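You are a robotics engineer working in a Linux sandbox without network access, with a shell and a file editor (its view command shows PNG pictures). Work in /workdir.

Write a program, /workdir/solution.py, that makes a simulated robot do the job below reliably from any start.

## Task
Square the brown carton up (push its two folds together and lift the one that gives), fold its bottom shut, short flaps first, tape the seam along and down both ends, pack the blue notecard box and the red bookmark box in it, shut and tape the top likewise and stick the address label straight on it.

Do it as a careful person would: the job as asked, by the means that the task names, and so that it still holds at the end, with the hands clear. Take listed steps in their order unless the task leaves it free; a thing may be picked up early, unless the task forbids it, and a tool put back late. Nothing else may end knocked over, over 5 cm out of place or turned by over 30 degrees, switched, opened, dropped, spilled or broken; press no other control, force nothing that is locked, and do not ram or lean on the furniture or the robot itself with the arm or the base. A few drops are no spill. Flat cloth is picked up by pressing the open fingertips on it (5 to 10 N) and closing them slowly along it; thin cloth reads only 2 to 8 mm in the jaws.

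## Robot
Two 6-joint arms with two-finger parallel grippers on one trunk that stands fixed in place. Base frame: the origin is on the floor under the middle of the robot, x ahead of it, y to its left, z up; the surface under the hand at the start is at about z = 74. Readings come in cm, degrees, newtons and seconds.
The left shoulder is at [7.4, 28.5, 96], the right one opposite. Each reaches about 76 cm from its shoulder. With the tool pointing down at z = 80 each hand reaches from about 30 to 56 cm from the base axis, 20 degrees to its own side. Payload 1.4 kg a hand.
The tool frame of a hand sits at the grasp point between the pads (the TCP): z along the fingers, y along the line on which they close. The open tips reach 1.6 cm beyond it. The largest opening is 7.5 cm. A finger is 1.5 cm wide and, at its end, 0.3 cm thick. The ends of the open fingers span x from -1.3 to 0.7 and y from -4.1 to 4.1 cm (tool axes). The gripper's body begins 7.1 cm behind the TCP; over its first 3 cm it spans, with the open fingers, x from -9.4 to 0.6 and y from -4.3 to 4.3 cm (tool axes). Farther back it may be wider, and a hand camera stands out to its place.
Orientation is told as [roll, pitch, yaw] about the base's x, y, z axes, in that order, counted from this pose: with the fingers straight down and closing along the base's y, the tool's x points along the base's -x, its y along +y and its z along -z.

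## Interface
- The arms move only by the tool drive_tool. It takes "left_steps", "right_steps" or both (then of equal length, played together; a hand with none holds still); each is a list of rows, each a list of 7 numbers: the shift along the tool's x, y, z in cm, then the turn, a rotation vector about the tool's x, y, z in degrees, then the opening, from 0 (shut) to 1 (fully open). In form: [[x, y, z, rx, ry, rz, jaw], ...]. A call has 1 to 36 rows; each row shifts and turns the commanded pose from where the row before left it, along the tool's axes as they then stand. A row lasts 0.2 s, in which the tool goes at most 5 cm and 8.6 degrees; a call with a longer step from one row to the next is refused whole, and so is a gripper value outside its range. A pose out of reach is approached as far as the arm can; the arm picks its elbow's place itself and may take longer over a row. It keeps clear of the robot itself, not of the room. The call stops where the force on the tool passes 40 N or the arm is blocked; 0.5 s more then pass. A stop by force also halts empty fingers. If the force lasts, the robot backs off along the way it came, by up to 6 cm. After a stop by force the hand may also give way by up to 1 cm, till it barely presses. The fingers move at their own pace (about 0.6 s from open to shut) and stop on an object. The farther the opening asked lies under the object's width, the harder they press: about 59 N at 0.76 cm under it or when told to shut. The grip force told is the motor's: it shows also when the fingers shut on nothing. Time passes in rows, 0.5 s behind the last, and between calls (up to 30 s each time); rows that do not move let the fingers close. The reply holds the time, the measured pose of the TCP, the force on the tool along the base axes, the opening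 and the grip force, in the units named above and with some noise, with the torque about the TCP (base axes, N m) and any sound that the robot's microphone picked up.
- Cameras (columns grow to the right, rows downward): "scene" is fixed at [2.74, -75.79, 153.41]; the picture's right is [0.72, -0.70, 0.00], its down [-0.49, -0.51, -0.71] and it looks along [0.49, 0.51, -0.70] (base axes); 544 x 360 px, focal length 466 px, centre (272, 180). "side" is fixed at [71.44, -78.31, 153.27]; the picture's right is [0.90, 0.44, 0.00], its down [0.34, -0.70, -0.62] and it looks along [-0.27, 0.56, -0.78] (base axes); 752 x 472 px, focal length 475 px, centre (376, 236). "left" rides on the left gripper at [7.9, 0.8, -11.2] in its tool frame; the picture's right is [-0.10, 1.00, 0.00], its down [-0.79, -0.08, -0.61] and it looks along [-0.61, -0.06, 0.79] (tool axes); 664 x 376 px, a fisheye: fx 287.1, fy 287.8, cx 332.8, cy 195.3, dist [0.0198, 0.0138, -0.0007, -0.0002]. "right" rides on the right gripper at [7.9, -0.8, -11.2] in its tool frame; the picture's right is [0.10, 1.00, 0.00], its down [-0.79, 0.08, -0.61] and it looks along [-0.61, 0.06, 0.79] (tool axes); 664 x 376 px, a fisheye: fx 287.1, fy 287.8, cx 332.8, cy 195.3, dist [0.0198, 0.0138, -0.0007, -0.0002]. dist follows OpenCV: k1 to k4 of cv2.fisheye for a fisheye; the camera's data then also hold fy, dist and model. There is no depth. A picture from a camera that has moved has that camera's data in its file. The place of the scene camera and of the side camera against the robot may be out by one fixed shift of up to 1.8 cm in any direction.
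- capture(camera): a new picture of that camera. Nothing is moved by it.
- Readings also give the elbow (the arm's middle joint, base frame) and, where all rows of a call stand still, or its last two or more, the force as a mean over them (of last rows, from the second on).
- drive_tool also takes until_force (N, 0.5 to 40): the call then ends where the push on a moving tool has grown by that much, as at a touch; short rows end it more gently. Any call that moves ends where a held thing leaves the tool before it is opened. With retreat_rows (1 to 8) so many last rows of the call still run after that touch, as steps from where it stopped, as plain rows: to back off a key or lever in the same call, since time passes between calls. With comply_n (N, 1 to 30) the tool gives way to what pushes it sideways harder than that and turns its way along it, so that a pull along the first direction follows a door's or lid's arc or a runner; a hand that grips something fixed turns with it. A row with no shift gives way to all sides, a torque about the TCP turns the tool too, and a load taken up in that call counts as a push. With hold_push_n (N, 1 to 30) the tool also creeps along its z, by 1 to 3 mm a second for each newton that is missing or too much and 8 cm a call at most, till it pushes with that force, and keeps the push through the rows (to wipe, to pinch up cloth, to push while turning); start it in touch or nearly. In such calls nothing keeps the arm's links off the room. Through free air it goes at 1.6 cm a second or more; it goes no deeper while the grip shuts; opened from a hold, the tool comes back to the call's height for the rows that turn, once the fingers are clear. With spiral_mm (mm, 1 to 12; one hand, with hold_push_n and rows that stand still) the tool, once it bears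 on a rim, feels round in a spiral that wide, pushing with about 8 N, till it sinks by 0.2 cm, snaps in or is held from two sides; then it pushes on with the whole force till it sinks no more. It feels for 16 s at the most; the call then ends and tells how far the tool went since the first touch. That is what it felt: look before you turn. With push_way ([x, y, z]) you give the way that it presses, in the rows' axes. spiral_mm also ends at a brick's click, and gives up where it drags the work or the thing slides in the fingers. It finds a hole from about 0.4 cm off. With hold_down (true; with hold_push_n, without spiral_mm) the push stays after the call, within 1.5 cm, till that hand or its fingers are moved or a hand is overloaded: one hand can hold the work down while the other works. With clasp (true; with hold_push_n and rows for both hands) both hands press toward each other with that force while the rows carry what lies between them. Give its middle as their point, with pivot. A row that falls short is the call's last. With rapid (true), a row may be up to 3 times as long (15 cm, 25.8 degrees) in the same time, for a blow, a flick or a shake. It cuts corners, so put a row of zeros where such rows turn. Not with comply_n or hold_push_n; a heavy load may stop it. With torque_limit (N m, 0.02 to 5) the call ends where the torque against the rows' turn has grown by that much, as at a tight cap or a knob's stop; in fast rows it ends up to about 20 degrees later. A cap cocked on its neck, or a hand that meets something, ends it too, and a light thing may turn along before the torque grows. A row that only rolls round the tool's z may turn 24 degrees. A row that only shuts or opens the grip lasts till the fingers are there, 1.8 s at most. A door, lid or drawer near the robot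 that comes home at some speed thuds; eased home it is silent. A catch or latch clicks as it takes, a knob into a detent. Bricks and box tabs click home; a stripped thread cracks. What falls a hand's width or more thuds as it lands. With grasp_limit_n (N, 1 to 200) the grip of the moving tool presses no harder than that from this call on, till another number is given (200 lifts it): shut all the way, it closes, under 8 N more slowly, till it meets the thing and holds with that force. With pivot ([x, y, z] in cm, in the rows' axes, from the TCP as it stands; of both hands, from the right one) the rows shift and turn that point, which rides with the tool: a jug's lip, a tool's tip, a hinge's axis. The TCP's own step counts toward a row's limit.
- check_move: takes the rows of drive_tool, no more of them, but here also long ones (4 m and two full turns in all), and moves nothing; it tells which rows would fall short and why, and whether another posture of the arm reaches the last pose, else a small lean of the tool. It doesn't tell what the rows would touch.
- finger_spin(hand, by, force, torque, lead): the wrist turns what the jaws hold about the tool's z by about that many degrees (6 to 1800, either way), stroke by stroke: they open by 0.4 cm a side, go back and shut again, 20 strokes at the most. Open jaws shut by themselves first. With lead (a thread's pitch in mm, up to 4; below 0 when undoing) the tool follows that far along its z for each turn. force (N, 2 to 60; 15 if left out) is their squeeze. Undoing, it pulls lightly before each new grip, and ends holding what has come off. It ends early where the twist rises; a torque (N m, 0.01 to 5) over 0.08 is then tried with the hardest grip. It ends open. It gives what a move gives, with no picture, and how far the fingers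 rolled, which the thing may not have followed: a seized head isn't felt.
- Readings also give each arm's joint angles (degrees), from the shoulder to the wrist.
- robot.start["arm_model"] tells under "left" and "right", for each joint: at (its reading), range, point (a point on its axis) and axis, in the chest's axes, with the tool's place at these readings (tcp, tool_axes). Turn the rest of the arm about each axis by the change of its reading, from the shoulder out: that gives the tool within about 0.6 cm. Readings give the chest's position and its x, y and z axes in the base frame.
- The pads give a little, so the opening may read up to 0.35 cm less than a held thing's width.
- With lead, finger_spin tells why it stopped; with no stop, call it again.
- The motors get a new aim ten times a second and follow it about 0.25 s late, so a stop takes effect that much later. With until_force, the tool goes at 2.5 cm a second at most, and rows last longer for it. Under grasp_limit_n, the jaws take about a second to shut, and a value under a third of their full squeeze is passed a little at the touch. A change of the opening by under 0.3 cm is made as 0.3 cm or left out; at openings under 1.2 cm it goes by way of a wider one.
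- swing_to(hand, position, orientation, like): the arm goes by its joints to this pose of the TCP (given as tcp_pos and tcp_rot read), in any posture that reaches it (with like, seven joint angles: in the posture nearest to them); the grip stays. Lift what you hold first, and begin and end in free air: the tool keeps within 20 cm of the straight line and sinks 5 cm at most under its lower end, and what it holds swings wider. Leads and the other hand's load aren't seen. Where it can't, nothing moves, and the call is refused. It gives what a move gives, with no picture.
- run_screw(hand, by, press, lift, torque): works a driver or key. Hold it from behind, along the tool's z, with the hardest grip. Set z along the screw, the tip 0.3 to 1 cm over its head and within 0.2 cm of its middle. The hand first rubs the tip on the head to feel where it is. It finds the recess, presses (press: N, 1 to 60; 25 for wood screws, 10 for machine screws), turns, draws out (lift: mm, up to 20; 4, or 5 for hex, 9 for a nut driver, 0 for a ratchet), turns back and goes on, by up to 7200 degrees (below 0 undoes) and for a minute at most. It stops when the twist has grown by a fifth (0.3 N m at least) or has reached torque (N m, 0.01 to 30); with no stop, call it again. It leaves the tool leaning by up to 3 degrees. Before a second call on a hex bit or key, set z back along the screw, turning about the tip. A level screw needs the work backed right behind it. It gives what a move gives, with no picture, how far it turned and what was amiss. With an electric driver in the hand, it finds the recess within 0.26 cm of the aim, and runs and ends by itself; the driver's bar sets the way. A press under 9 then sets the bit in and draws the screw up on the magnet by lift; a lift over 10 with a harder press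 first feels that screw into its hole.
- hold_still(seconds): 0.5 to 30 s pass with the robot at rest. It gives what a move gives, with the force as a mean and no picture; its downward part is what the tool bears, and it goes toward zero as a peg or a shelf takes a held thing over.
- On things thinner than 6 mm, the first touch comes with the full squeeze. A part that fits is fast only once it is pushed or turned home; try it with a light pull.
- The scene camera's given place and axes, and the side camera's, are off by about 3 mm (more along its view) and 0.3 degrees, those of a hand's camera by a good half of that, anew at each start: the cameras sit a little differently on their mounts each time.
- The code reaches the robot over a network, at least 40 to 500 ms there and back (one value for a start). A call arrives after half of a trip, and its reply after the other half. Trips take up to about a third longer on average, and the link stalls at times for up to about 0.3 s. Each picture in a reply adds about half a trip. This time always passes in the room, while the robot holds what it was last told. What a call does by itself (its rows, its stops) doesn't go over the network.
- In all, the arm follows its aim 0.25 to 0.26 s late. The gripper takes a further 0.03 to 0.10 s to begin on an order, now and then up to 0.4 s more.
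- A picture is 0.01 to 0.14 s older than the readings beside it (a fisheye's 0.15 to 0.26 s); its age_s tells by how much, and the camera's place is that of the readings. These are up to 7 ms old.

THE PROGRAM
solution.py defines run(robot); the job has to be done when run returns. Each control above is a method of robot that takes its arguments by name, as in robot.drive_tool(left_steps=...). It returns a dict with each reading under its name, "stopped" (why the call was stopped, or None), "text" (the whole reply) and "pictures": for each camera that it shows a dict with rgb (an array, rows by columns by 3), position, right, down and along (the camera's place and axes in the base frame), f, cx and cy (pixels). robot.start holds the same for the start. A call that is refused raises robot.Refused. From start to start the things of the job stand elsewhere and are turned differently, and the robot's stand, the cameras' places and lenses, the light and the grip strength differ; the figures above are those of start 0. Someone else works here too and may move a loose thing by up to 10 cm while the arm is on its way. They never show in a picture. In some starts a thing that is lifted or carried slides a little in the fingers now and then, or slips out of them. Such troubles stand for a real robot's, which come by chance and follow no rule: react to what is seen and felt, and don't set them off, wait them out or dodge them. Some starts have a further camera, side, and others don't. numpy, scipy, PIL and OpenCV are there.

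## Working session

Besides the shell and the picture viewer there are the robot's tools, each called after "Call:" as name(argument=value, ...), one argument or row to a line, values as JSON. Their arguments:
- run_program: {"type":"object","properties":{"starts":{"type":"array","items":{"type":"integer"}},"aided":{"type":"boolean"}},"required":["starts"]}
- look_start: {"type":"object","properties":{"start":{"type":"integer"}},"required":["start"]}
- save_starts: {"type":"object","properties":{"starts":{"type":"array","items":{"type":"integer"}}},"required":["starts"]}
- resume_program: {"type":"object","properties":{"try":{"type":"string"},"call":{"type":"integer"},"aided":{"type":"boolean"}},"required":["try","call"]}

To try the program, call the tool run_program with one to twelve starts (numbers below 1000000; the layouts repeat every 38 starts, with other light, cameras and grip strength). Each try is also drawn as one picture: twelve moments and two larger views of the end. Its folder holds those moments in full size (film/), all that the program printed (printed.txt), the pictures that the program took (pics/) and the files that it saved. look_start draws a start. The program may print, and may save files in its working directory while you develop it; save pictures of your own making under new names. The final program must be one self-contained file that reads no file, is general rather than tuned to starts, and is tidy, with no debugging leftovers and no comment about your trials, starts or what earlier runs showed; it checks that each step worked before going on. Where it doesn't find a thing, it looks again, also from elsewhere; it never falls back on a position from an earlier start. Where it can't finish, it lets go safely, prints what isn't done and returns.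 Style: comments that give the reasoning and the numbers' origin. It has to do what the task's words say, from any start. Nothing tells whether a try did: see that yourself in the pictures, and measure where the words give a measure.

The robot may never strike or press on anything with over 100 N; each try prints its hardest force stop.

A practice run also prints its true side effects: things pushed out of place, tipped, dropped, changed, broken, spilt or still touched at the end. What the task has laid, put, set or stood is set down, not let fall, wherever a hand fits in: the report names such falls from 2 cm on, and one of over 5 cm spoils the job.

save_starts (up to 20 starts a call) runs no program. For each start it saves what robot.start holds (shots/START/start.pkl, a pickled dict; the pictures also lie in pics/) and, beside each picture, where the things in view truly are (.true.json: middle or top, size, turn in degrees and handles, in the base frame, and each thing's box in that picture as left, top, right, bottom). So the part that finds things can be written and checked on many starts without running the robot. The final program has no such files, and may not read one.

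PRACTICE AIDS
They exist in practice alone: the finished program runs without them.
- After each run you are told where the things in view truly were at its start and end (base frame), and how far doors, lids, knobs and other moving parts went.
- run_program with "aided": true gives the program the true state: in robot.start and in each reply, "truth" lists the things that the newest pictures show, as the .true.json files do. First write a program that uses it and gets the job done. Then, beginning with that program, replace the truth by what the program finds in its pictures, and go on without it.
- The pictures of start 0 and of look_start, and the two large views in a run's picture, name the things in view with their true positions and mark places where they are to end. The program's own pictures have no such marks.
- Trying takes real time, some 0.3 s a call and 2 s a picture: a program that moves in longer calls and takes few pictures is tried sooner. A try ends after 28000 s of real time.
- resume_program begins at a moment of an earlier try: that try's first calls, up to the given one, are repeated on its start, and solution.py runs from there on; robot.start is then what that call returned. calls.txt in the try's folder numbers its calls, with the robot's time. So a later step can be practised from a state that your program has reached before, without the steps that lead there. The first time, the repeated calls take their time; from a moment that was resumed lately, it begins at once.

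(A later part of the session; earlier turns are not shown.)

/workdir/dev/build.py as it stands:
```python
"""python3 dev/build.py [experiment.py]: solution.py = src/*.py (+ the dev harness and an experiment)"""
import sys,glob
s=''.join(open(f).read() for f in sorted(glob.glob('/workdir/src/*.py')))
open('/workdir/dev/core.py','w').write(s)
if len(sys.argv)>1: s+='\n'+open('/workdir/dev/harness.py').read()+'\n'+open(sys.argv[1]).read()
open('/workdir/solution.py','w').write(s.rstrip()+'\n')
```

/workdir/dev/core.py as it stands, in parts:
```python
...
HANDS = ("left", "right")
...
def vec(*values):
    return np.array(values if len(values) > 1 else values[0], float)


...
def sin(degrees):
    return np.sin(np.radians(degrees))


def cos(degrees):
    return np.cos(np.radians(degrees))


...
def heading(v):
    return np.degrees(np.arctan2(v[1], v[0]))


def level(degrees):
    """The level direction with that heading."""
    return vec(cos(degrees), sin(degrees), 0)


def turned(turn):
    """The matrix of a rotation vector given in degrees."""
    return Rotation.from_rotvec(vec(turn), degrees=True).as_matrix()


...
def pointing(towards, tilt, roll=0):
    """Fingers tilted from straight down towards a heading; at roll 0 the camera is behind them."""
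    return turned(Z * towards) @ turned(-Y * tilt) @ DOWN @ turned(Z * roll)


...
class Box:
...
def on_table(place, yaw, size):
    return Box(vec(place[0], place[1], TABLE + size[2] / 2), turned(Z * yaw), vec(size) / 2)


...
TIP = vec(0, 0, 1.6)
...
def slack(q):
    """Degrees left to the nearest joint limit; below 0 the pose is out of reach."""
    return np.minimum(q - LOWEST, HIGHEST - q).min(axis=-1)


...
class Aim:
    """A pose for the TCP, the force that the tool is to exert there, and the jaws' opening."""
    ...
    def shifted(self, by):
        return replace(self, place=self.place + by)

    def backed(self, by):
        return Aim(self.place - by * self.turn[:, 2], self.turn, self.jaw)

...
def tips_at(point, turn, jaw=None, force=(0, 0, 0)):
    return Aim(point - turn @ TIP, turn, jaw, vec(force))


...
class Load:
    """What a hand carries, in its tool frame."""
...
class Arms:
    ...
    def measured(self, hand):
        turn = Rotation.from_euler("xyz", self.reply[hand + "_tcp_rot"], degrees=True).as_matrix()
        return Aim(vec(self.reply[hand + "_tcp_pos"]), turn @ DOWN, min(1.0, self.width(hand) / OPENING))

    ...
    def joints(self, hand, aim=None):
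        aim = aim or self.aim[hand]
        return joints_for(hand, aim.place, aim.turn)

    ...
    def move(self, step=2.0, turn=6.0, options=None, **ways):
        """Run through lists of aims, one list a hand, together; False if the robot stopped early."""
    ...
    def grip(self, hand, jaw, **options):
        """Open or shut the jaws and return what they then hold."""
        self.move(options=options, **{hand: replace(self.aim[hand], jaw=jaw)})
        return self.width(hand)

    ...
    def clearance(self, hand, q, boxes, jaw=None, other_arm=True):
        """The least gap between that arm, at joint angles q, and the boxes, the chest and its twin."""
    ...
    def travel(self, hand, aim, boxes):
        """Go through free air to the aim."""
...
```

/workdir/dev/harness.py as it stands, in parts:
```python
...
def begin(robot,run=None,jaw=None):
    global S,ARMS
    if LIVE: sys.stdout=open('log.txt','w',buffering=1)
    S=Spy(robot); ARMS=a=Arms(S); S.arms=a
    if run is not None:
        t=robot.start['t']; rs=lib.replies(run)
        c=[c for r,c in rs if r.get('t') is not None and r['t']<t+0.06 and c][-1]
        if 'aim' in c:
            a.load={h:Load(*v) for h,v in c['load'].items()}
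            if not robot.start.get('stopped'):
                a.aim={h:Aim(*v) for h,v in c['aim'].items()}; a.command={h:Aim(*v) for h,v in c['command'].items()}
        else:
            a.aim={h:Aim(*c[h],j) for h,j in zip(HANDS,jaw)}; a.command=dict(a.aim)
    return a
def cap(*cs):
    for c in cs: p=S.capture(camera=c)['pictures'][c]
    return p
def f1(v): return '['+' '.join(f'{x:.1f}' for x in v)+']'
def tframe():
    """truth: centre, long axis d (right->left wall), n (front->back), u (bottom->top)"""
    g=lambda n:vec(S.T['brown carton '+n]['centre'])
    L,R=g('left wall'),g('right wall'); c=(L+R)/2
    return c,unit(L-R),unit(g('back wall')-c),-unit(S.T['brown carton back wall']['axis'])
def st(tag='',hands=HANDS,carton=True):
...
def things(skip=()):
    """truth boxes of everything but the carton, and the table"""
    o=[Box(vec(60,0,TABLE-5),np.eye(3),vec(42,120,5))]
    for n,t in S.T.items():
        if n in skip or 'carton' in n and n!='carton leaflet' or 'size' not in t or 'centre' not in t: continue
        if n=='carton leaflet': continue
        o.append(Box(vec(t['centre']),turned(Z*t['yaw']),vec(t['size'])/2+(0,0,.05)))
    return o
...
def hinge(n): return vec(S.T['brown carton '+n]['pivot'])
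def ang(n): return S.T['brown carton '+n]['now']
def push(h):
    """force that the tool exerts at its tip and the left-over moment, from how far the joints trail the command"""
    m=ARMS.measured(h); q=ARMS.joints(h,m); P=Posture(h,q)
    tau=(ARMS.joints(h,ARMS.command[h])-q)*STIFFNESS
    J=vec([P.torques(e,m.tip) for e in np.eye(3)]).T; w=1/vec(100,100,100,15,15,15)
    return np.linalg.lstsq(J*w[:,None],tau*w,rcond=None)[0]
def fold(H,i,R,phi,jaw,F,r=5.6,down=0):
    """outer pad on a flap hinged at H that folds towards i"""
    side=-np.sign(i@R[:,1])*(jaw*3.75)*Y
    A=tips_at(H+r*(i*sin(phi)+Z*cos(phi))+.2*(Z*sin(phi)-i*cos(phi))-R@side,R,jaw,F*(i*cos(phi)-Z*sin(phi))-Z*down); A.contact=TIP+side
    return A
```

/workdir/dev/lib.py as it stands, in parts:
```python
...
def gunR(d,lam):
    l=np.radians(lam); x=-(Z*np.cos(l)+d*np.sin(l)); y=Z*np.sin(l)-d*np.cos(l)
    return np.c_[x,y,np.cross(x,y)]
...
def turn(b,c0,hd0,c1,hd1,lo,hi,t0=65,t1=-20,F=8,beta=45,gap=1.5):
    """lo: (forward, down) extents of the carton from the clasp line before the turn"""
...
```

Call:
resume_program(
  try="038_start21",
  call=86,
  aided=true,
)

```text
start 21: the program ran to its end; ended at 201 s after 13 calls; force stops 0; side effects: none; picture: runs/039_start21/film.png
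truly, at the start (base frame, cm): brown carton middle [46.4, -8.5, 74.2], turned -83.0 degrees; blue notecard box middle [51.0, 19.8, 75.6], turned 103.0 degrees; brown carton inside top [42.2, -9.0, 81.6], turned -83.0 degrees; red bookmark box middle [39.8, 17.4, 75.3], turned -173.0 degrees; address label middle [67.8, 4.6, 81.5], turned -98.0 degrees; brown carton front bottom flap middle [38.0, -9.6, 74.2], turned to 0.0 degrees (shut 90.0, open 0.0); brown carton left bottom flap middle [37.9, -6.3, 74.8], turned to 0.0 degrees (shut 90.0, open 0.0); brown carton back bottom flap middle [39.8, -24.0, 75.1], turned to 0.0 degrees (shut 90.0, open 0.0); brown carton right bottom flap middle [40.6, -27.1, 74.4], turned to -0.0 degrees (shut 90.0, open 0.0); brown carton left wall middle [46.0, -5.3, 74.8], turned to 2.0 degrees (shut 90.0, open 0.0); brown carton back wall middle [48.3, -22.9, 75.1], turned to 178.0 degrees (shut 90.0, open 0.0); brown carton right wall middle [48.7, -26.1, 74.4], turned to 2.0 degrees (shut 90.0, open 0.0); brown carton left top flap middle [54.0, -4.2, 74.8], turned to 0.0 degrees (shut 90.0, open 0.0); brown carton front top flap middle [54.9, -7.4, 74.2], turned to 0.0 degrees (shut 90.0, open 0.0); brown carton back top flap middle [56.7, -21.8, 75.1], turned to 0.0 degrees (shut 90.0, open 0.0); brown carton right top flap middle [56.7, -25.1, 74.4], turned to -0.0 degrees (shut 90.0, open 0.0)
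truly, at the end (base frame, cm): brown carton middle [36.8, -13.3, 86.1], turned -78.0 degrees; blue notecard box middle [51.0, 19.8, 75.6], turned 103.0 degrees; brown carton inside top [44.1, -11.7, 90.4], turned -78.0 degrees; red bookmark box middle [39.5, 18.3, 75.3], turned -172.0 degrees; address label middle [67.8, 4.6, 81.5], turned -98.0 degrees; brown carton left bottom flap middle [42.5, -5.1, 91.1], turned to 81.5 degrees (shut 90.0, open 0.0); brown carton right bottom flap middle [45.8, -18.8, 91.1], turned to 81.4 degrees (shut 90.0, open 0.0); brown carton front bottom flap middle [36.7, -13.3, 94.7], turned to -1.5 degrees (shut 90.0, open 0.0); brown carton back bottom flap middle [51.6, -10.6, 94.7], turned to -1.7 degrees (shut 90.0, open 0.0); brown carton left wall middle [41.9, -1.5, 86.1], turned to 87.6 degrees (shut 90.0, open 0.0); brown carton right wall middle [46.4, -22.4, 86.1], turned to 87.6 degrees (shut 90.0, open 0.0); brown carton back wall middle [51.5, -10.7, 86.1], turned to 92.4 degrees (shut 90.0, open 0.0); brown carton left top flap middle [41.9, -1.5, 78.0], turned to 0.0 degrees (shut 90.0, open 0.0); brown carton right top flap middle [46.4, -22.4, 78.0], turned to -0.0 degrees (shut 90.0, open 0.0); brown carton front top flap middle [36.8, -13.3, 77.6], turned to -0.6 degrees (shut 90.0, open 0.0); brown carton back top flap middle [51.4, -10.7, 77.6], turned to 0.8 degrees (shut 90.0, open 0.0)
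truly, parts that move: brown carton front bottom flap turns from 90 (shut) to 0 (open) degrees: 0 at the start, -4.9 to 0.1 on the way, -1.5 at the end; brown carton left bottom flap turns from 90 (shut) to 0 (open) degrees: 0 at the start, 0 to 136.8 on the way, 81.5 at the end; brown carton back bottom flap turns from 90 (shut) to 0 (open) degrees: 0 at the start, -3.7 to 0.8 on the way, -1.7 at the end; brown carton right bottom flap turns from 90 (shut) to 0 (open) degrees: -0 at the start, -3.7 to 137.3 on the way, 81.4 at the end; brown carton left wall turns from 90 (shut) to 0 (open) degrees: 2 at the start, 2 to 87.8 on the way, 87.6 at the end; brown carton back wall turns from 90 (shut) to 0 (open) degrees: 178 at the start, 92.2 to 178 on the way, 92.4 at the end; brown carton right wall turns from 90 (shut) to 0 (open) degrees: 2 at the start, 2 to 87.8 on the way, 87.6 at the end; brown carton left top flap turns from 90 (shut) to 0 (open) degrees: 0 at the start, 0 to 0 on the way, 0 at the end
```

```bash
cd /workdir && ./lg | sed 's/ dz[-0-9.]*//'
```

```text
 c[43.8 -11.8 86.1] hd102 th90 sh87 B:72,78,-2,-2 T:0,-0,0,2 L[42.3 -7.8 101.2] e[-0.2 0.1 0.1] F[-1.6 1.1 -0.3] w2.7 R[44.1 -16.0 100.8] e[-0.2 0.1 -0.2] F[-0.2 0.1 0.3] w2.7
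in 119.2 129.5 135.5 87.3 -2.2 -1.7 [0.1 2.5 -5.8] [4.9 0.2 -8.3]
hold 0 F 5 121.9 74.8 79.2 87.3 -1.0 -1.7 [-0.9 0.5 1.2] [-0.4 -0.5 0.9]
in 124.5 130.7 134.8 87.3 -2.5 -1.7 [0.7 2.0 -6.3] [5.0 -0.0 -8.5]
hold 0 F 5 127.2 76.7 79.9 87.3 -1.5 -1.7 [-0.9 0.5 1.1] [-0.6 -0.7 1.2]
in 129.8 131.3 133.9 87.3 -2.4 -1.7 [0.3 1.9 -5.8] [4.3 -0.1 -7.9]
hold 10 F 5 143.1 78.2 80.0 87.3 -1.5 -1.7 [-0.5 0.2 0.7] [-1.0 -0.7 1.4]
in 145.8 131.6 133.6 87.4 -3.0 -1.7 [0.7 2.0 -6.5] [4.5 0.0 -8.1]
hold 25 F 5 174.0 80.1 80.1 87.3 -1.5 -1.7 [-0.6 0.2 0.7] [-0.9 -0.7 1.5]
in 177.3 136.8 137.3 87.8 -4.2 -1.7 [0.8 3.8 -9.0] [5.2 -1.5 -10.5]
hold 0 F 9 180.3 81.5 81.4 87.6 -1.5 -1.7 [-0.7 0.3 1.0] [-0.2 -0.3 0.7]
later 200.9 81.5 81.4 87.6 -1.5 -1.7 [-0.7 0.3 1.0] [-0.2 -0.3 0.7]
```

```bash
cd /workdir && tail -1 runs/039_start21/calls.txt; cat > x/e.py <<'E'
def run(robot):
    a=begin(robot,39); st('')
    a.move(**{h:a.aim[h].shifted(Z*7) for h in HANDS})
    c,d,n,u=tframe(); n=np.cross(d,Z); I={'left':n,'right':-n}; H={'right':hinge('back bottom flap'),'left':hinge('front bottom flap')}
    W=things()+[Box(c,turned(Z*heading(d)),vec(11,7.6,12.2))]
    def lo(h,phi,F,jaw=.35,r=6):
        s=1 if h=='right' else -1
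        return fold(H[h],I[h],pointing(heading(d*s)-(25 if s>0 else 0),50),phi,jaw,F,r)
    def over(h): return replace(lo(h,0,0,0,r=10),jaw=.6,contact=TIP)
    for h in HANDS: a.travel(h,over(h),W)
    a.move(**{h:over(h).shifted(-Z*4) for h in HANDS}); a.move(**{h:lo(h,0,0) for h in HANDS}); st('L0')
    for p,F in((8,6),(12,9),(18,10),(25,11),(30,12),(35,14),(35,16)):
        a.move(step=1,**{h:lo(h,p,F) for h in HANDS}); st(f'L{p} {f1(push("left"))} {f1(push("right"))}',())
        if ang('front bottom flap')>32: break
    cap('side','left','right')
E
python3 dev/build.py x/e.py && python3 dev/mock.py r39
```

```text
99 200.9 s hold_stillmock ok 12 calls 67 rows
```

Call:
resume_program(
  try="039_start21",
  call=98,
  aided=true,
)

```text
start 21: the program ran to its end; ended at 202 s after 15 calls; force stops 0; side effects: order carton back bottom is still touched; order carton front bottom is still touched; picture: runs/040_start21/film.png
truly, at the start (base frame, cm): brown carton middle [46.4, -8.5, 74.2], turned -83.0 degrees; blue notecard box middle [51.0, 19.8, 75.6], turned 103.0 degrees; brown carton inside top [42.2, -9.0, 81.6], turned -83.0 degrees; red bookmark box middle [39.8, 17.4, 75.3], turned -173.0 degrees; address label middle [67.8, 4.6, 81.5], turned -98.0 degrees; brown carton front bottom flap middle [38.0, -9.6, 74.2], turned to 0.0 degrees (shut 90.0, open 0.0); brown carton left bottom flap middle [37.9, -6.3, 74.8], turned to 0.0 degrees (shut 90.0, open 0.0); brown carton back bottom flap middle [39.8, -24.0, 75.1], turned to 0.0 degrees (shut 90.0, open 0.0); brown carton right bottom flap middle [40.6, -27.1, 74.4], turned to -0.0 degrees (shut 90.0, open 0.0); brown carton left wall middle [46.0, -5.3, 74.8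], turned to 2.0 degrees (shut 90.0, open 0.0); brown carton back wall middle [48.3, -22.9, 75.1], turned to 178.0 degrees (shut 90.0, open 0.0); brown carton right wall middle [48.7, -26.1, 74.4], turned to 2.0 degrees (shut 90.0, open 0.0); brown carton left top flap middle [54.0, -4.2, 74.8], turned to 0.0 degrees (shut 90.0, open 0.0); brown carton front top flap middle [54.9, -7.4, 74.2], turned to 0.0 degrees (shut 90.0, open 0.0); brown carton back top flap middle [56.7, -21.8, 75.1], turned to 0.0 degrees (shut 90.0, open 0.0); brown carton right top flap middle [56.7, -25.1, 74.4], turned to -0.0 degrees (shut 90.0, open 0.0)
truly, at the end (base frame, cm): brown carton middle [35.6, -12.1, 86.1], turned -85.0 degrees; blue notecard box middle [51.0, 19.8, 75.6], turned 103.0 degrees; brown carton inside top [43.0, -11.5, 90.4], turned -85.0 degrees; red bookmark box middle [39.5, 18.3, 75.3], turned -172.0 degrees; address label middle [67.8, 4.6, 81.5], turned -98.0 degrees; brown carton front bottom flap middle [38.5, -11.9, 93.2], turned to 51.8 degrees (shut 90.0, open 0.0); brown carton back bottom flap middle [47.0, -11.2, 92.3], turned to 68.3 degrees (shut 90.0, open 0.0); brown carton right bottom flap middle [43.7, -18.5, 90.7], turned to 88.5 degrees (shut 90.0, open 0.0); brown carton left bottom flap middle [42.3, -4.6, 90.7], turned to 88.0 degrees (shut 90.0, open 0.0); brown carton back wall middle [50.4, -10.9, 86.1], turned to 90.7 degrees (shut 90.0, open 0.0); brown carton right wall middle [44.0, -22.2, 86.1], turned to 89.3 degrees (shut 90.0, open 0.0); brown carton left wall middle [42.1, -0.9, 86.1], turned to 89.3 degrees (shut 90.0, open 0.0); brown carton front top flap middle [35.8, -12.1, 77.6], turned to 2.3 degrees (shut 90.0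, open 0.0); brown carton back top flap middle [50.5, -10.9, 77.6], turned to -0.8 degrees (shut 90.0, open 0.0); brown carton right top flap middle [44.0, -22.2, 78.0], turned to -0.0 degrees (shut 90.0, open 0.0); brown carton left top flap middle [42.1, -0.9, 78.0], turned to 0.0 degrees (shut 90.0, open 0.0)
truly, parts that move: brown carton front bottom flap turns from 90 (shut) to 0 (open) degrees: 0 at the start, -4.2 to 51.8 on the way, 51.8 at the end; brown carton left bottom flap turns from 90 (shut) to 0 (open) degrees: 0 at the start, 0 to 136.8 on the way, 88 at the end; brown carton back bottom flap turns from 90 (shut) to 0 (open) degrees: 0 at the start, -1.7 to 68.3 on the way, 68.3 at the end; brown carton right bottom flap turns from 90 (shut) to 0 (open) degrees: -0 at the start, -0 to 137.3 on the way, 88.5 at the end; brown carton left wall turns from 90 (shut) to 0 (open) degrees: 2 at the start, 2 to 90.8 on the way, 89.3 at the end; brown carton back wall turns from 90 (shut) to 0 (open) degrees: 178 at the start, 89.2 to 178 on the way, 90.7 at the end; brown carton right wall turns from 90 (shut) to 0 (open) degrees: 2 at the start, 2 to 90.8 on the way, 89.3 at the end; brown carton left top flap turns from 90 (shut) to 0 (open) degrees: 0 at the start, 0 to 0 on the way, 0 at the end
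```

```bash
cd /workdir && ./lg | sed 's/ dz[-0-9.]*//'; ./pv $(ls runs | tail -1 | cut -c1-3) left,right 1 2 1
```

```text
 c[44.1 -11.9 86.1] hd102 th90 sh88 B:82,81,-2,-2 T:0,-0,-1,1 L[42.6 -7.0 94.0] e[-0.1 -0.0 -0.4] F[-1.4 0.3 -0.3] w2.7 R[44.8 -16.6 94.3] e[-0.1 0.1 -0.2] F[-0.4 0.4 0.1] w2.7
L0 c[43.1 -11.8 86.1] hd102 th90 sh88 B:82,81,1,1 T:0,-0,-0,1 L[37.3 -13.2 97.1] e[-0.6 -0.1 0.1] F[-0.3 0.7 -0.2] w2.7 R[50.9 -10.4 97.0] e[0.5 -0.0 -0.0] F[2.8 -0.3 1.0] w2.7
L8 [5.6 -0.2 -1.5] [-4.7 -0.9 -0.6] c[43.6 -11.5 86.1] hd97 th90 sh91 B:82,81,12,14 T:0,-0,-0,1
L12 [8.2 -0.3 -2.4] [-7.2 -1.4 -1.4] c[43.6 -11.4 86.1] hd97 th90 sh90 B:82,82,20,21 T:0,-0,-0,1
L18 [9.3 -0.1 -3.9] [-8.8 -2.1 -2.5] c[43.6 -11.4 86.1] hd97 th90 sh90 B:82,82,21,21 T:0,-0,-0,1
L25 [10.9 -0.4 -6.0] [-10.2 -2.8 -3.7] c[43.5 -11.4 86.1] hd97 th90 sh90 B:82,82,22,22 T:0,-0,0,0
L30 [12.0 -0.7 -7.8] [-11.3 -3.3 -5.1] c[43.5 -11.4 86.1] hd97 th90 sh90 B:82,82,24,23 T:0,-0,1,-0
L35 [13.4 -0.4 -10.2] [-12.7 -3.9 -7.1] c[43.5 -11.4 86.1] hd97 th90 sh90 B:83,83,26,26 T:0,-0,1,-0
L35 [12.5 1.7 -8.4] [-12.1 -3.5 -7.0] c[43.0 -11.5 86.1] hd95 th90 sh90 B:87,87,48,54 T:0,-0,2,-1
```

View /workdir/v/a.png

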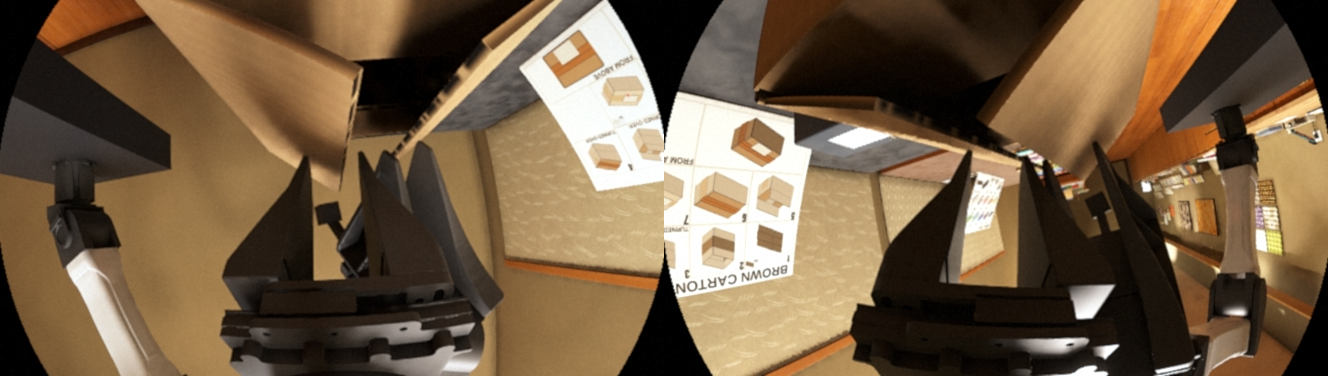

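```bash
cd /workdir && cat runs/022_*/solution.py; echo ------; cat runs/024_*/solution.py; echo -----; cat dev/gs.py; tail -5 runs/040_start21/calls.txt
```

```text
import sys; sys.path.insert(0,'/workdir/dev')
from lib import *
def run(robot):
    quiet(); b=Bot(robot); h='right'
    G=rot(Z,10); P=A(44.5,-47.6,76.7)+G@A(14.3,-4.2,0)
    gp,gR=grip(0,20,20.5)
    p=P+G@gp; R=G@gR
    sw(b,h,p+Z*12,R); b.go(h,jaw=.7); b.cap('right'); gun(b)
    b.go(h,p,step=2); s1(b,h); b.go(h,jaw=0); s1(b,h); gun(b)
    b.go(h,p+Z*5,step=1); s1(b,h); gun(b); b.cap('side'); gun(b)
    G2=rot(Z,55); p2=A(38,-55,76.7)
    b.go(h,p2+Z*5,G2@gR); s1(b,h); b.cap('right'); gun(b)
    b.go(h,p2,step=1); s1(b,h); b.go(h,jaw=.7); b.go(h,p2+Z*12); b.cap('right'); gun(b)
    gp,gR=grip(1,15,20)
    sw(b,h,p2+Z*12,G2@gR); b.cap('right'); gun(b)
    b.go(h,p2,step=2); s1(b,h); b.go(h,jaw=0); s1(b,h)
    b.go(h,p2+Z*8,step=1); s1(b,h); b.cap('side'); b.cap('scene'); gun(b)
------
import sys; sys.path.insert(0,'/workdir/dev')
from lib import *
def run(robot):
    b=resume(robot,23,jaw=(1,0)); h='right'; g=Gun(b); g.log()
    d=rot(Z,113)@X; P=A(45,-28,76.3); G=gunR(d,30)
    R=tool(-70,50,0); b.path({'left':[(A(33,15,95),b.cmd['left'][1])]}); sw(b,'left',A(38,3,88),R)
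    b.path({h:[g.cmd(A(57,-33,84),gunR(d,0)),g.cmd(P+Z*5,G)]}); g.log()
    b.path({h:[g.cmd(P+Z*1,G)]},step=2); g.log()
    b.path({h:[g.cmd(P,G,-Z*8)]},step=.5); g.log('press'); b.cap('left')
    for s in(2,4,6,9): 
        b.path({h:[g.cmd(P+d*s,G,-Z*8)]},step=.7); g.log(s); cart(b)
    b.cap('side'); b.cap('left')
    P=P+d*9
    for l in(10,-10,-25,-35,-45):
        b.path({h:[g.cmd(P,gunR(d,l),-Z*3)]},step=1.5,turn=4); g.log(f'l{l}')
    b.cap('side'); b.cap('left')
    b.path({h:[g.cmd(P+Z*4+d*2,gunR(d,-45))]},step=.7); g.log('up'); b.cap('side'); b.cap('left'); cart(b); gun(b); print(list(b.T))
-----
import sys; sys.path.insert(0,'/workdir/dev')
from lib import *
# gun frame: origin roller centre, x nose, y roll side, z roller axis (up when lying)
def grip(g,a,back=20):
    a=np.radians(a); z=A(np.sin(a),0,-np.cos(a)); x=A(np.cos(a),0,np.sin(a))*(1 if g else -1)
    return A(-back,2.5,0),frame(z,x=x)
def gunR(d,lam):
    l=np.radians(lam); x=-(Z*np.cos(l)+d*np.sin(l)); y=Z*np.sin(l)-d*np.cos(l)
    return np.c_[x,y,np.cross(x,y)]
def traj(c,hd):
    d=rot(Z,hd)@X
    for top in(91.4,84):
        for s,z,l in((-11.6,-5,-5),(-11.6,1.1,0),(0,1.1,30),(11.6,1.1,55),(11.6,-5,55),(11.6,-5,20)):
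            yield A(*c,top)+d*s+Z*z,gunR(d,l)
res=[]
for g in(0,1):
  for a in(-30,-15,0,15,30,45,60):
    gp,gR=grip(g,a); best=[]
    for hd in range(0,360,15):
        for c in[(x,y) for x in(35,40,45,50,55) for y in(-30,-25,-20,-15,-10)]:
            m=99
            for p,R in traj(c,hd):
                m=min(m,aik('right',p+R@gp,R@gR)[1])
                if m<-10: break
            best.append((round(m),hd,c))
    best.sort(reverse=True)
    G=rot(Z,10); pk=[]
    for x in(39.5,44.5,49.5,54.5):
        for y in(-42.6,-52.6,-62.6):
            p=A(x,y,76.9)+G@A(14.3,-4.2,0); pk.append(round(aik('right',p+G@gp,G@gR)[1]))
    hs=sorted({b[1] for b in best if b[0]>8})
    print(g,a,best[:3],hs,pk)
109 200.8 s drive_tool
110 201.8 s drive_tool
111 201.9 s capture
112 202.1 s capture
113 202.3 s capture
```

```bash
cd /workdir && cat >> dev/harness.py <<'E'
GUNB=vec([(x,3.45,0,1.8) for x in(-28,-25,-22,-19)]+[(-10+3*cos(k),6.05+3*sin(k),z,2.4) for k in range(0,360,60) for z in(-.8,.8)]+[(-1,1,z,2.2) for z in(-1,1)]+[(-4,1.5,0,2.5),(-16,2.5,0,2.5)])
GP,GR=lib.grip(1,15,20)
def gunload(gp,gR): return Load(4.3,(vec(-11,5,0)-gp)@gR,np.c_[(GUNB[:,:3]-gp)@gR,GUNB[:,3]])
def gaim(P,G,F=(0,0,0)): return Aim(P+G@GP,G@GR,0,vec(F),-GP@GR)
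def gnow():
    m=ARMS.measured('right'); G=m.turn@GR.T; return m.place-G@GP,G
def glog(tag=''):
    P,G=gnow(); t=S.T['red tape gun']
    print(tag,'roller',f1(P),'true-read',f1(vec(t['centre'])-(P+G@vec(-14.3,5.15,0))),'F',f1(S.r['right_wrist_force']),[{k:v for k,v in t.items() if k!='box'} for n,t in S.T.items() if 'tape' in n and n!='red tape gun'] or '')
E
cat > x/e.py <<'E'
def run(robot):
    a=begin(robot,40); st('')
    c,d,n,u=tframe(); n=np.cross(d,Z); I={'left':n,'right':-n}; H={'right':hinge('back bottom flap'),'left':hinge('front bottom flap')}
    def lo(h,phi,F,jaw=.35,r=6,s0=0):
        s=1 if h=='right' else -1
        return fold(H[h]-d*s*s0,I[h],pointing(heading(d*s)-(25 if s>0 else 0),50),phi,jaw,F,r)
    for pl,pr,F,j,s0 in((50,65,7,.35,1),(55,80,6,0,2),(70,90,6,0,3),(90,90,5,0,3)):
        a.move(step=1,left=lo('left',pl,F,s0=s0),right=lo('right',pr,F,j,5,s0)); st(f'L{pl} {f1(push("left"))} {f1(push("right"))}',())
    mid=(H['left']+H['right'])/2+Z*.3
    def hold(F,s=3): return tips_at(mid+d*s,pointing(heading(-d),50),.35,-Z*F)
    a.move(step=1,left=hold(10),right=lo('right',90,0,0,5,3)); st('hold')
    a.move(right=a.aim['right'].backed(6))
    for F in(10,7,5,3,10): a.move(step=1,left=hold(F)); st(f'F{F} {f1(push("left"))}','left')
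    cap('side','scene'); h='right'
    t=S.T['red tape gun']; G=turned(Z*t['yaw']); P=vec(*t['centre'][:2],76.7)+G@vec(14.3,-5.15,0)
    W=things()+[Box(c-Z*3.5,turned(Z*heading(d)),vec(11,7.6,9))]
    gp,gR=lib.grip(0,20,20.5); g=Aim(P+G@gp,G@gR,.7)
    a.travel(h,g.shifted(Z*10),W); a.move(right=g); a.grip(h,0); g.jaw=0; a.load[h]=gunload(gp,gR); a.move(right=g.shifted(Z*4),step=1)
    G2=turned(Z*55); p2=vec(38,-55,76.7); g=Aim(p2,G2@gR,0)
    a.move(right=[g.shifted(Z*4)]); a.move(right=g,step=1); a.load[h]=Load(); a.grip(h,.7); a.move(right=a.aim[h].shifted(Z*10))
    g=Aim(p2+G2@(GP-gp),G2@GR,.7); W=things(['red tape gun'])+W[-1:]+[on_table(p2+level(55)*6,55,(31,13,6))]
    a.travel(h,g.shifted(Z*10),W); a.move(right=g); a.grip(h,0); g.jaw=0; a.load[h]=gunload(GP,GR); a.move(right=g.shifted(Z*8),step=1); cap('side','scene'); glog(); st()
    for hd in(95,):
      for s,z,l in((-11.6,-5,-5),(-11.6,1.1,0),(0,1.1,30),(11.6,1.1,55),(11.6,-5,55),(11.6,-5,20)):
        q=a.joints(h,gaim(mid+d*s+Z*z,lib.gunR(d,l))); print(s,z,l,q.round(),round(slack(q)),a.clearance(h,q,[]).round(1))
E
python3 dev/build.py x/e.py && python3 dev/mock.py r40 -v | tail -7
```

```text
L90 [0.0 -0.0 -0.0] [0.0 0.0 -0.0] c[43.0 -11.5 86.1] hd95 dz0.00 th90 sh90 B:87,87,48,54 T:0,-0,2,-1
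hold c[43.0 -11.5 86.1] hd95 dz0.00 th90 sh90 B:87,87,48,54 T:0,-0,2,-1 L[40.0 -5.1 85.1] e[-2.7 3.4 -6.2] F[-16.8 -1.5 6.7] w2.6 R[45.8 -14.3 91.2] e[-0.0 -0.0 0.0] F[16.3 3.3 5.1] w0.0
F10 [-0.0 0.0 0.0] c[43.0 -11.5 86.1] hd95 dz0.00 th90 sh90 B:87,87,48,54 T:0,-0,2,-1 L[40.0 -5.1 85.1] e[-2.7 3.4 -6.2] F[-16.8 -1.5 6.7] w2.6
F7 [0.0 -0.0 -0.0] c[43.0 -11.5 86.1] hd95 dz0.00 th90 sh90 B:87,87,48,54 T:0,-0,2,-1 L[41.0 -6.2 86.9] e[-1.8 2.3 -4.4] F[-16.8 -1.5 6.7] w2.6
F5 [0.0 -0.0 -0.0] c[43.0 -11.5 86.1] hd95 dz0.00 th90 sh90 B:87,87,48,54 T:0,-0,2,-1 L[41.5 -6.9 88.1] e[-1.3 1.6 -3.2] F[-16.8 -1.5 6.7] w2.6
F3 [0.0 -0.0 -0.0] c[43.0 -11.5 86.1] hd95 dz0.00 th90 sh90 B:87,87,48,54 T:0,-0,2,-1 L[42.0 -7.6 89.3] e[-0.7 0.9 -2.0] F[-16.8 -1.5 6.7] w2.6
F10 [0.0 -0.0 -0.0] c[43.0 -11.5 86.1] hd95 dz0.00 th90 sh90 B:87,87,48,54 T:0,-0,2,-1 L[40.0 -5.1 85.1] e[-2.7 3.4 -6.2] F[-16.8 -1.5 6.7] w2.6Traceback (most recent call last):
  File "/workdir/dev/mock.py", line 45, in <module>
    runpy.run_path('/workdir/solution.py',run_name='sol')['run'](m); print('mock ok',m.n,'calls',m.rows,'rows',file=sys.stderr)
    ~~~~~~~~~~~~~~~~~~~~~~~~~~~~~~~~~~~~~~~~~~~~~~~~~~~~~~~~~~~~^^^
  File "/workdir/solution.py", line 482, in run
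    t=S.T['red tape gun']; G=turned(Z*t['yaw']); P=vec(*t['centre'][:2],76.7)+G@vec(14.3,-5.15,0)
      ~~~^^^^^^^^^^^^^^^^
KeyError: 'red tape gun'
```

```bash
cd /workdir && python3 - <<'E'
s=open('dev/harness.py').read()
s=s.replace("""        c=[c for r,c in rs if""","""        start=int(glob.glob(f'/workdir/runs/{run:03d}_*')[0].split('start')[-1]); import json
        old={t['name']:t for f in glob.glob(f'/workdir/shots/{start%38}/pics/*.true.json') for t in json.load(open(f))['things']}
        for r,_ in rs:
            if r.get('t',0)<t+.06: old.update({x['name']:x for x in r.get('truth',[])})
        S.T={**old,**S.T}
        c=[c for r,c in rs if""")
open('dev/harness.py','w').write(s)
E
grep -l "tape gun" shots/21/pics/*.json; python3 dev/build.py x/e.py && python3 dev/mock.py r40 -v | tail -7
```

```text
L90 [0.0 -0.0 -0.0] [0.0 0.0 -0.0] c[43.0 -11.5 86.1] hd95 dz0.00 th90 sh90 B:87,87,48,54 T:0,-0,2,-1
hold c[43.0 -11.5 86.1] hd95 dz0.00 th90 sh90 B:87,87,48,54 T:0,-0,2,-1 L[40.0 -5.1 85.1] e[-2.7 3.4 -6.2] F[-16.8 -1.5 6.7] w2.6 R[45.8 -14.3 91.2] e[-0.0 -0.0 0.0] F[16.3 3.3 5.1] w0.0
F10 [-0.0 0.0 0.0] c[43.0 -11.5 86.1] hd95 dz0.00 th90 sh90 B:87,87,48,54 T:0,-0,2,-1 L[40.0 -5.1 85.1] e[-2.7 3.4 -6.2] F[-16.8 -1.5 6.7] w2.6
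F7 [0.0 -0.0 -0.0] c[43.0 -11.5 86.1] hd95 dz0.00 th90 sh90 B:87,87,48,54 T:0,-0,2,-1 L[41.0 -6.2 86.9] e[-1.8 2.3 -4.4] F[-16.8 -1.5 6.7] w2.6
F5 [0.0 -0.0 -0.0] c[43.0 -11.5 86.1] hd95 dz0.00 th90 sh90 B:87,87,48,54 T:0,-0,2,-1 L[41.5 -6.9 88.1] e[-1.3 1.6 -3.2] F[-16.8 -1.5 6.7] w2.6
F3 [0.0 -0.0 -0.0] c[43.0 -11.5 86.1] hd95 dz0.00 th90 sh90 B:87,87,48,54 T:0,-0,2,-1 L[42.0 -7.6 89.3] e[-0.7 0.9 -2.0] F[-16.8 -1.5 6.7] w2.6
F10 [0.0 -0.0 -0.0] c[43.0 -11.5 86.1] hd95 dz0.00 th90 sh90 B:87,87,48,54 T:0,-0,2,-1 L[40.0 -5.1 85.1] e[-2.7 3.4 -6.2] F[-16.8 -1.5 6.7] w2.6Traceback (most recent call last):
  File "/workdir/dev/mock.py", line 45, in <module>
    runpy.run_path('/workdir/solution.py',run_name='sol')['run'](m); print('mock ok',m.n,'calls',m.rows,'rows',file=sys.stderr)
    ~~~~~~~~~~~~~~~~~~~~~~~~~~~~~~~~~~~~~~~~~~~~~~~~~~~~~~~~~~~~^^^
  File "/workdir/solution.py", line 487, in run
    t=S.T['red tape gun']; G=turned(Z*t['yaw']); P=vec(*t['centre'][:2],76.7)+G@vec(14.3,-5.15,0)
      ~~~^^^^^^^^^^^^^^^^
KeyError: 'red tape gun'
```

```bash
cd /workdir && sed -i "s/    a=begin(robot,40); st('')/    a=begin(robot,40); st(''); S.T.setdefault('red tape gun',{'centre':[54.5,-47.6,76.9],'yaw':10,'size':[31,13,5.8]})/" x/e.py && python3 dev/build.py x/e.py && python3 dev/mock.py r40 -v | tail -7
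```

```text
 c[43.0 -11.5 86.1] hd95 dz0.00 th90 sh90 B:87,87,48,54 T:0,-0,2,-1 L[40.0 -5.1 85.1] e[-2.7 3.4 -6.2] F[-16.8 -1.5 6.7] w2.6 R[39.3 -53.5 84.7] e[0.8 0.8 1.6] F[16.3 3.3 5.1] w0.0
-11.6 -5 -5 [ -1. -23. 136.  -8.   7.   3.] 39 12.8
-11.6 1.1 0 [  5. -24. 121.   7.  -0.   0.] 54 12.2
0 1.1 30 [ 53.   3. 102.   7. -54. -13.] 34 -1.7
11.6 1.1 55 [ 69.  50.  47.  25. -74. -25.] 14 -5.3
11.6 -5 55 [ 69.  51.  61.  11. -74. -25.] 14 -3.7
11.6 -5 20 [ 60.  16.  96.   4. -57.   2.] 31 -5.6mock ok 24 calls 138 rows
```

Call:
resume_program(
  try="040_start21",
  call=110,
  aided=true,
)

```text
start 21: the program ran to its end; ended at 247 s after 28 calls; force stops 0; side effects: order carton back bottom is still touched; order carton front bottom is still touched; order gun is still touched; picture: runs/041_start21/film.png
truly, at the start (base frame, cm): brown carton middle [46.4, -8.5, 74.2], turned -83.0 degrees; blue notecard box middle [51.0, 19.8, 75.6], turned 103.0 degrees; brown carton inside top [42.2, -9.0, 81.6], turned -83.0 degrees; red bookmark box middle [39.8, 17.4, 75.3], turned -173.0 degrees; address label middle [67.8, 4.6, 81.5], turned -98.0 degrees; brown carton front bottom flap middle [38.0, -9.6, 74.2], turned to 0.0 degrees (shut 90.0, open 0.0); brown carton left bottom flap middle [37.9, -6.3, 74.8], turned to 0.0 degrees (shut 90.0, open 0.0); brown carton back bottom flap middle [39.8, -24.0, 75.1], turned to 0.0 degrees (shut 90.0, open 0.0); brown carton right bottom flap middle [40.6, -27.1, 74.4], turned to -0.0 degrees (shut 90.0, open 0.0); brown carton left wall middle [46.0, -5.3, 74.8], turned to 2.0 degrees (shut 90.0, open 0.0); brown carton back wall middle [48.3, -22.9, 75.1], turned to 178.0 degrees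 (shut 90.0, open 0.0); brown carton right wall middle [48.7, -26.1, 74.4], turned to 2.0 degrees (shut 90.0, open 0.0); brown carton left top flap middle [54.0, -4.2, 74.8], turned to 0.0 degrees (shut 90.0, open 0.0); brown carton front top flap middle [54.9, -7.4, 74.2], turned to 0.0 degrees (shut 90.0, open 0.0); brown carton back top flap middle [56.7, -21.8, 75.1], turned to 0.0 degrees (shut 90.0, open 0.0); brown carton right top flap middle [56.7, -25.1, 74.4], turned to -0.0 degrees (shut 90.0, open 0.0)
truly, at the end (base frame, cm): brown carton middle [36.1, -12.0, 86.1], turned -85.0 degrees; blue notecard box middle [51.0, 19.8, 75.6], turned 103.0 degrees; brown carton inside top [43.5, -11.3, 90.4], turned -85.0 degrees; red bookmark box middle [39.5, 18.3, 75.3], turned -172.0 degrees; address label middle [67.8, 4.6, 81.5], turned -98.0 degrees; brown carton left bottom flap middle [42.8, -4.5, 90.6], turned to 90.0 degrees (shut 90.0, open 0.0); brown carton front bottom flap middle [39.7, -11.7, 90.9], turned to 90.3 degrees (shut 90.0, open 0.0); brown carton back bottom flap middle [47.2, -11.2, 91.0], turned to 89.3 degrees (shut 90.0, open 0.0); red tape gun middle [41.3, -48.8, 84.2], turned 49.0 degrees; brown carton left wall middle [42.5, -0.8, 86.1], turned to 89.1 degrees (shut 90.0, open 0.0); brown carton back wall middle [50.9, -10.9, 86.1], turned to 90.9 degrees (shut 90.0, open 0.0); brown carton right bottom flap middle [44.1, -18.4, 90.6], turned to 90.0 degrees (shut 90.0, open 0.0); brown carton right wall middle [44.4, -22.1, 86.1], turned to 89.1 degrees (shut 90.0, open 0.0); brown carton left top flap middle [42.5, -0.8, 78.0], turned to 0.0 degrees (shut 90.0, open 0.0); brown carton front top flap middle [36.0, -12.0,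 77.6], turned to -0.2 degrees (shut 90.0, open 0.0); brown carton back top flap middle [50.7, -10.9, 77.6], turned to 2.4 degrees (shut 90.0, open 0.0)
truly, parts that move: brown carton front bottom flap turns from 90 (shut) to 0 (open) degrees: 0 at the start, -1.5 to 90.3 on the way, 90.3 at the end; brown carton left bottom flap turns from 90 (shut) to 0 (open) degrees: 0 at the start, 0 to 90 on the way, 90 at the end; brown carton back bottom flap turns from 90 (shut) to 0 (open) degrees: 0 at the start, -1.7 to 90.3 on the way, 89.3 at the end; brown carton right bottom flap turns from 90 (shut) to 0 (open) degrees: -0 at the start, -0 to 90 on the way, 90 at the end; brown carton left wall turns from 90 (shut) to 0 (open) degrees: 2 at the start, 2 to 90.8 on the way, 89.1 at the end; brown carton back wall turns from 90 (shut) to 0 (open) degrees: 178 at the start, 89.2 to 178 on the way, 90.9 at the end; brown carton right wall turns from 90 (shut) to 0 (open) degrees: 2 at the start, 2 to 90.8 on the way, 89.1 at the end; brown carton left top flap turns from 90 (shut) to 0 (open) degrees: 0 at the start, 0 to 0 on the way, 0 at the end
```

```bash
cd /workdir && ./lg | sed 's/ dz[-0-9.]*//' | head -16; ./vw $(ls runs | tail -1 | cut -c1-3) side,scene 2 43 -15 88 45 325
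```

```text
 c[43.0 -11.5 86.1] hd95 th90 sh90 B:87,87,48,54 T:0,-0,2,-1 L[41.5 -11.4 95.1] e[0.2 0.9 -0.9] F[-17.2 -2.2 6.5] w2.6 R[45.4 -11.3 94.6] e[-1.6 -0.2 -1.4] F[15.4 2.6 6.1] w2.6
L50 [4.0 1.2 -3.3] [-2.1 1.4 -8.0] c[43.2 -11.5 86.1] hd95 th90 sh89 B:88,89,53,73 T:0,-0,1,0
L55 [2.5 1.0 -3.6] [-1.0 -0.8 -5.7] c[43.5 -11.5 86.1] hd95 th90 sh89 B:89,89,60,85 T:0,-0,-1,3
L70 [2.6 -0.2 -6.1] [-0.1 -0.3 -6.4] c[43.7 -11.5 86.1] hd95 th90 sh89 B:90,90,68,90 T:0,-0,-1,4
L90 [1.2 -0.7 -6.8] [0.1 -0.5 -5.5] c[43.7 -11.5 86.1] hd95 th90 sh89 B:90,90,85,90 T:0,-0,-1,4
hold c[43.5 -11.5 86.1] hd95 th90 sh89 B:90,90,90,90 T:0,-0,-0,2 L[42.6 -8.4 91.4] e[-0.2 0.1 0.1] F[0.5 0.2 10.9] w2.7 R[46.0 -13.9 91.8] e[0.2 0.4 0.6] F[-3.0 0.3 0.6] w0.0
F10 [0.4 -0.7 -10.7] c[43.5 -11.5 86.1] hd95 th90 sh89 B:90,90,90,90 T:0,-0,-0,2 L[42.6 -8.4 91.4] e[-0.2 0.1 0.1] F[0.4 -0.6 11.1] w2.7
F7 [0.3 -0.4 -7.6] c[43.5 -11.5 86.1] hd95 th90 sh89 B:90,90,90,89 T:0,-0,-0,2 L[42.8 -8.6 91.6] e[0.0 -0.1 0.3] F[0.6 0.3 7.5] w2.7
F5 [0.0 -0.2 -5.7] c[43.5 -11.5 86.1] hd95 th90 sh89 B:90,90,90,88 T:0,-0,-0,2 L[43.1 -8.6 91.7] e[0.3 -0.1 0.4] F[-2.3 0.8 5.2] w2.7
F3 [0.1 -0.2 -4.4] c[43.5 -11.5 86.1] hd95 th90 sh89 B:89,89,85,83 T:0,-0,-0,2 L[43.3 -8.9 92.3] e[0.5 -0.4 1.0] F[-0.8 0.1 4.4] w2.7
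F10 [-0.3 0.2 -10.2] c[43.5 -11.5 86.1] hd95 th90 sh89 B:90,90,90,89 T:0,-0,-0,2 L[42.9 -8.5 91.5] e[0.2 -0.0 0.2] F[0.8 -0.5 10.5] w2.7
 roller [52.5 -40.1 84.2] true-read [1.3 -0.0 -0.1] F [-1.3 2.2 -4.9] 
 c[43.5 -11.5 86.1] hd95 th90 sh89 B:90,90,90,89 T:0,-0,-0,2 L[42.9 -8.5 91.5] e[0.2 -0.0 0.2] F[0.3 0.0 9.6] w2.7 R[38.3 -54.1 82.8] e[-0.2 0.2 -0.4] F[-1.3 2.2 -4.9] w2.2
-11.6 -5 -5 [ -1. -23. 136.  -8.   7.   3.] 39 12.8
-11.6 1.1 0 [  5. -24. 121.   7.  -0.   0.] 54 12.2
0 1.1 30 [ 53.   3. 102.   7. -54. -13.] 34 -1.7
```

View /workdir/v/a.png

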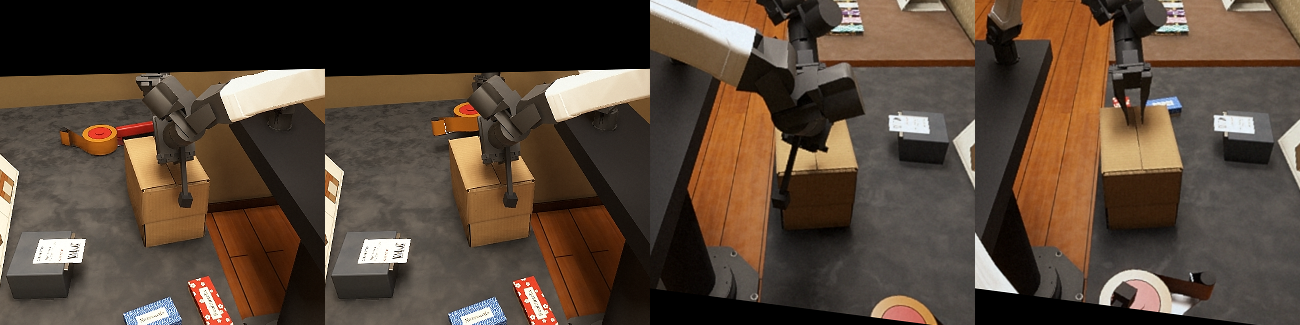

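```bash
cd /workdir && tail -3 runs/041_start21/calls.txt
cat > x/e.py <<'E'
def run(robot):
    global GR
    a=begin(robot,41); st(''); h='right'
    GR=turned(Z*6)@GR; glog()
    c,d,n,u=tframe(); n=np.cross(d,Z); mid=vec(c[0],c[1],91.2)
    W=things(['red tape gun'])+[Box(c-Z*3.5,turned(Z*heading(d)),vec(11,7.6,9))]
    def g(s,z,l,fd=0,fz=0): return gaim(mid+d*s+Z*z,lib.gunR(d,l),d*fd+Z*fz)
    a.move(left=replace(a.aim['left'],force=-Z*12))
    a.travel(h,g(-16,-5.5,-3),W); cap('scene','side'); glog('pre')
    a.move(right=g(-11.8,-5.5,-3),step=1); glog('touch'); a.move(right=g(-11.8,-5.5,-3,4),step=.7); glog('press'); st(); cap('scene')
    a.move(right=g(-11.8,-2,0,4),step=.7); glog('up'); cap('scene')
    a.move(right=[g(-11.8,0,0,4),g(-11.5,.8,3,3,-3),g(-10.7,1.1,6,0,-5),g(-8,1.1,10,0,-6)],step=.7); glog('top'); st(); cap('scene','left')
    a.move(right=[g(-4,1.1,10,0,-6)],step=.7); glog('top'); st(); cap('scene','left','side')
E
python3 dev/build.py x/e.py && python3 dev/mock.py r41
```

```text
136 246.5 s drive_tool
137 246.6 s capture
138 246.8 s capturemock ok 7 calls 59 rows
```

Call:
resume_program(
  try="041_start21",
  call=138,
  aided=true,
)

```text
start 21: the program ran to its end; ended at 267 s after 17 calls; force stops 0; side effects: order carton back bottom is still touched; order carton front bottom is still touched; picture: runs/042_start21/film.png
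truly, at the start (base frame, cm): brown carton middle [46.4, -8.5, 74.2], turned -83.0 degrees; blue notecard box middle [51.0, 19.8, 75.6], turned 103.0 degrees; brown carton inside top [42.2, -9.0, 81.6], turned -83.0 degrees; red bookmark box middle [39.8, 17.4, 75.3], turned -173.0 degrees; address label middle [67.8, 4.6, 81.5], turned -98.0 degrees; brown carton front bottom flap middle [38.0, -9.6, 74.2], turned to 0.0 degrees (shut 90.0, open 0.0); brown carton left bottom flap middle [37.9, -6.3, 74.8], turned to 0.0 degrees (shut 90.0, open 0.0); brown carton back bottom flap middle [39.8, -24.0, 75.1], turned to 0.0 degrees (shut 90.0, open 0.0); brown carton right bottom flap middle [40.6, -27.1, 74.4], turned to -0.0 degrees (shut 90.0, open 0.0); brown carton left wall middle [46.0, -5.3, 74.8], turned to 2.0 degrees (shut 90.0, open 0.0); brown carton back wall middle [48.3, -22.9, 75.1], turned to 178.0 degrees (shut 90.0, open 0.0); brown carton right wall middle [48.7, -26.1, 74.4], turned to 2.0 degrees (shut 90.0, open 0.0); brown carton left top flap middle [54.0, -4.2, 74.8], turned to 0.0 degrees (shut 90.0, open 0.0); brown carton front top flap middle [54.9, -7.4, 74.2], turned to 0.0 degrees (shut 90.0, open 0.0); brown carton back top flap middle [56.7, -21.8, 75.1], turned to 0.0 degrees (shut 90.0, open 0.0); brown carton right top flap middle [56.7, -25.1, 74.4], turned to -0.0 degrees (shut 90.0, open 0.0)
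truly, at the end (base frame, cm): brown carton middle [36.0, -11.9, 86.1], turned -85.0 degrees; blue notecard box middle [51.0, 19.8, 75.6], turned 103.0 degrees; brown carton inside top [43.4, -11.3, 90.4], turned -85.0 degrees; red bookmark box middle [39.5, 18.3, 75.3], turned -172.0 degrees; address label middle [67.8, 4.6, 81.5], turned -98.0 degrees; brown carton back bottom flap middle [47.4, -11.2, 92.2], turned to 70.6 degrees (shut 90.0, open 0.0); brown carton front bottom flap middle [39.6, -11.6, 91.9], turned to 75.5 degrees (shut 90.0, open 0.0); brown carton left bottom flap middle [42.8, -4.4, 90.6], turned to 89.0 degrees (shut 90.0, open 0.0); brown carton right bottom flap middle [44.1, -18.3, 90.7], turned to 88.7 degrees (shut 90.0, open 0.0); brown carton back wall middle [50.8, -10.9, 86.1], turned to 91.1 degrees (shut 90.0, open 0.0); brown carton left wall middle [42.5, -0.7, 86.1], turned to 88.9 degrees (shut 90.0, open 0.0); brown carton right wall middle [44.4, -22.0, 86.1], turned to 88.9 degrees (shut 90.0, open 0.0); brown carton left top flap middle [42.5, -0.7, 78.0], turned to 0.0 degrees (shut 90.0, open 0.0); brown carton back top flap middle [50.7, -10.9, 77.6], turned to 2.1 degrees (shut 90.0, open 0.0); brown carton front top flap middle [36.0, -11.9, 77.6], turned to -0.1 degrees (shut 90.0, open 0.0); brown carton right top flap middle [44.3, -22.0, 78.0], turned to 0.8 degrees (shut 90.0, open 0.0)
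truly, parts that move: brown carton front bottom flap turns from 90 (shut) to 0 (open) degrees: 0 at the start, 0 to 90.3 on the way, 75.5 at the end; brown carton left bottom flap turns from 90 (shut) to 0 (open) degrees: 0 at the start, 0 to 90 on the way, 89 at the end; brown carton back bottom flap turns from 90 (shut) to 0 (open) degrees: 0 at the start, 0 to 90.3 on the way, 70.6 at the end; brown carton right bottom flap turns from 90 (shut) to 0 (open) degrees: -0 at the start, -0 to 90 on the way, 88.7 at the end; brown carton left wall turns from 90 (shut) to 0 (open) degrees: 2 at the start, 2 to 89.5 on the way, 88.9 at the end; brown carton back wall turns from 90 (shut) to 0 (open) degrees: 178 at the start, 90.5 to 178 on the way, 91.1 at the end; brown carton right wall turns from 90 (shut) to 0 (open) degrees: 2 at the start, 2 to 89.5 on the way, 88.9 at the end; brown carton left top flap turns from 90 (shut) to 0 (open) degrees: 0 at the start, 0 to 0 on the way, 0 at the end
```

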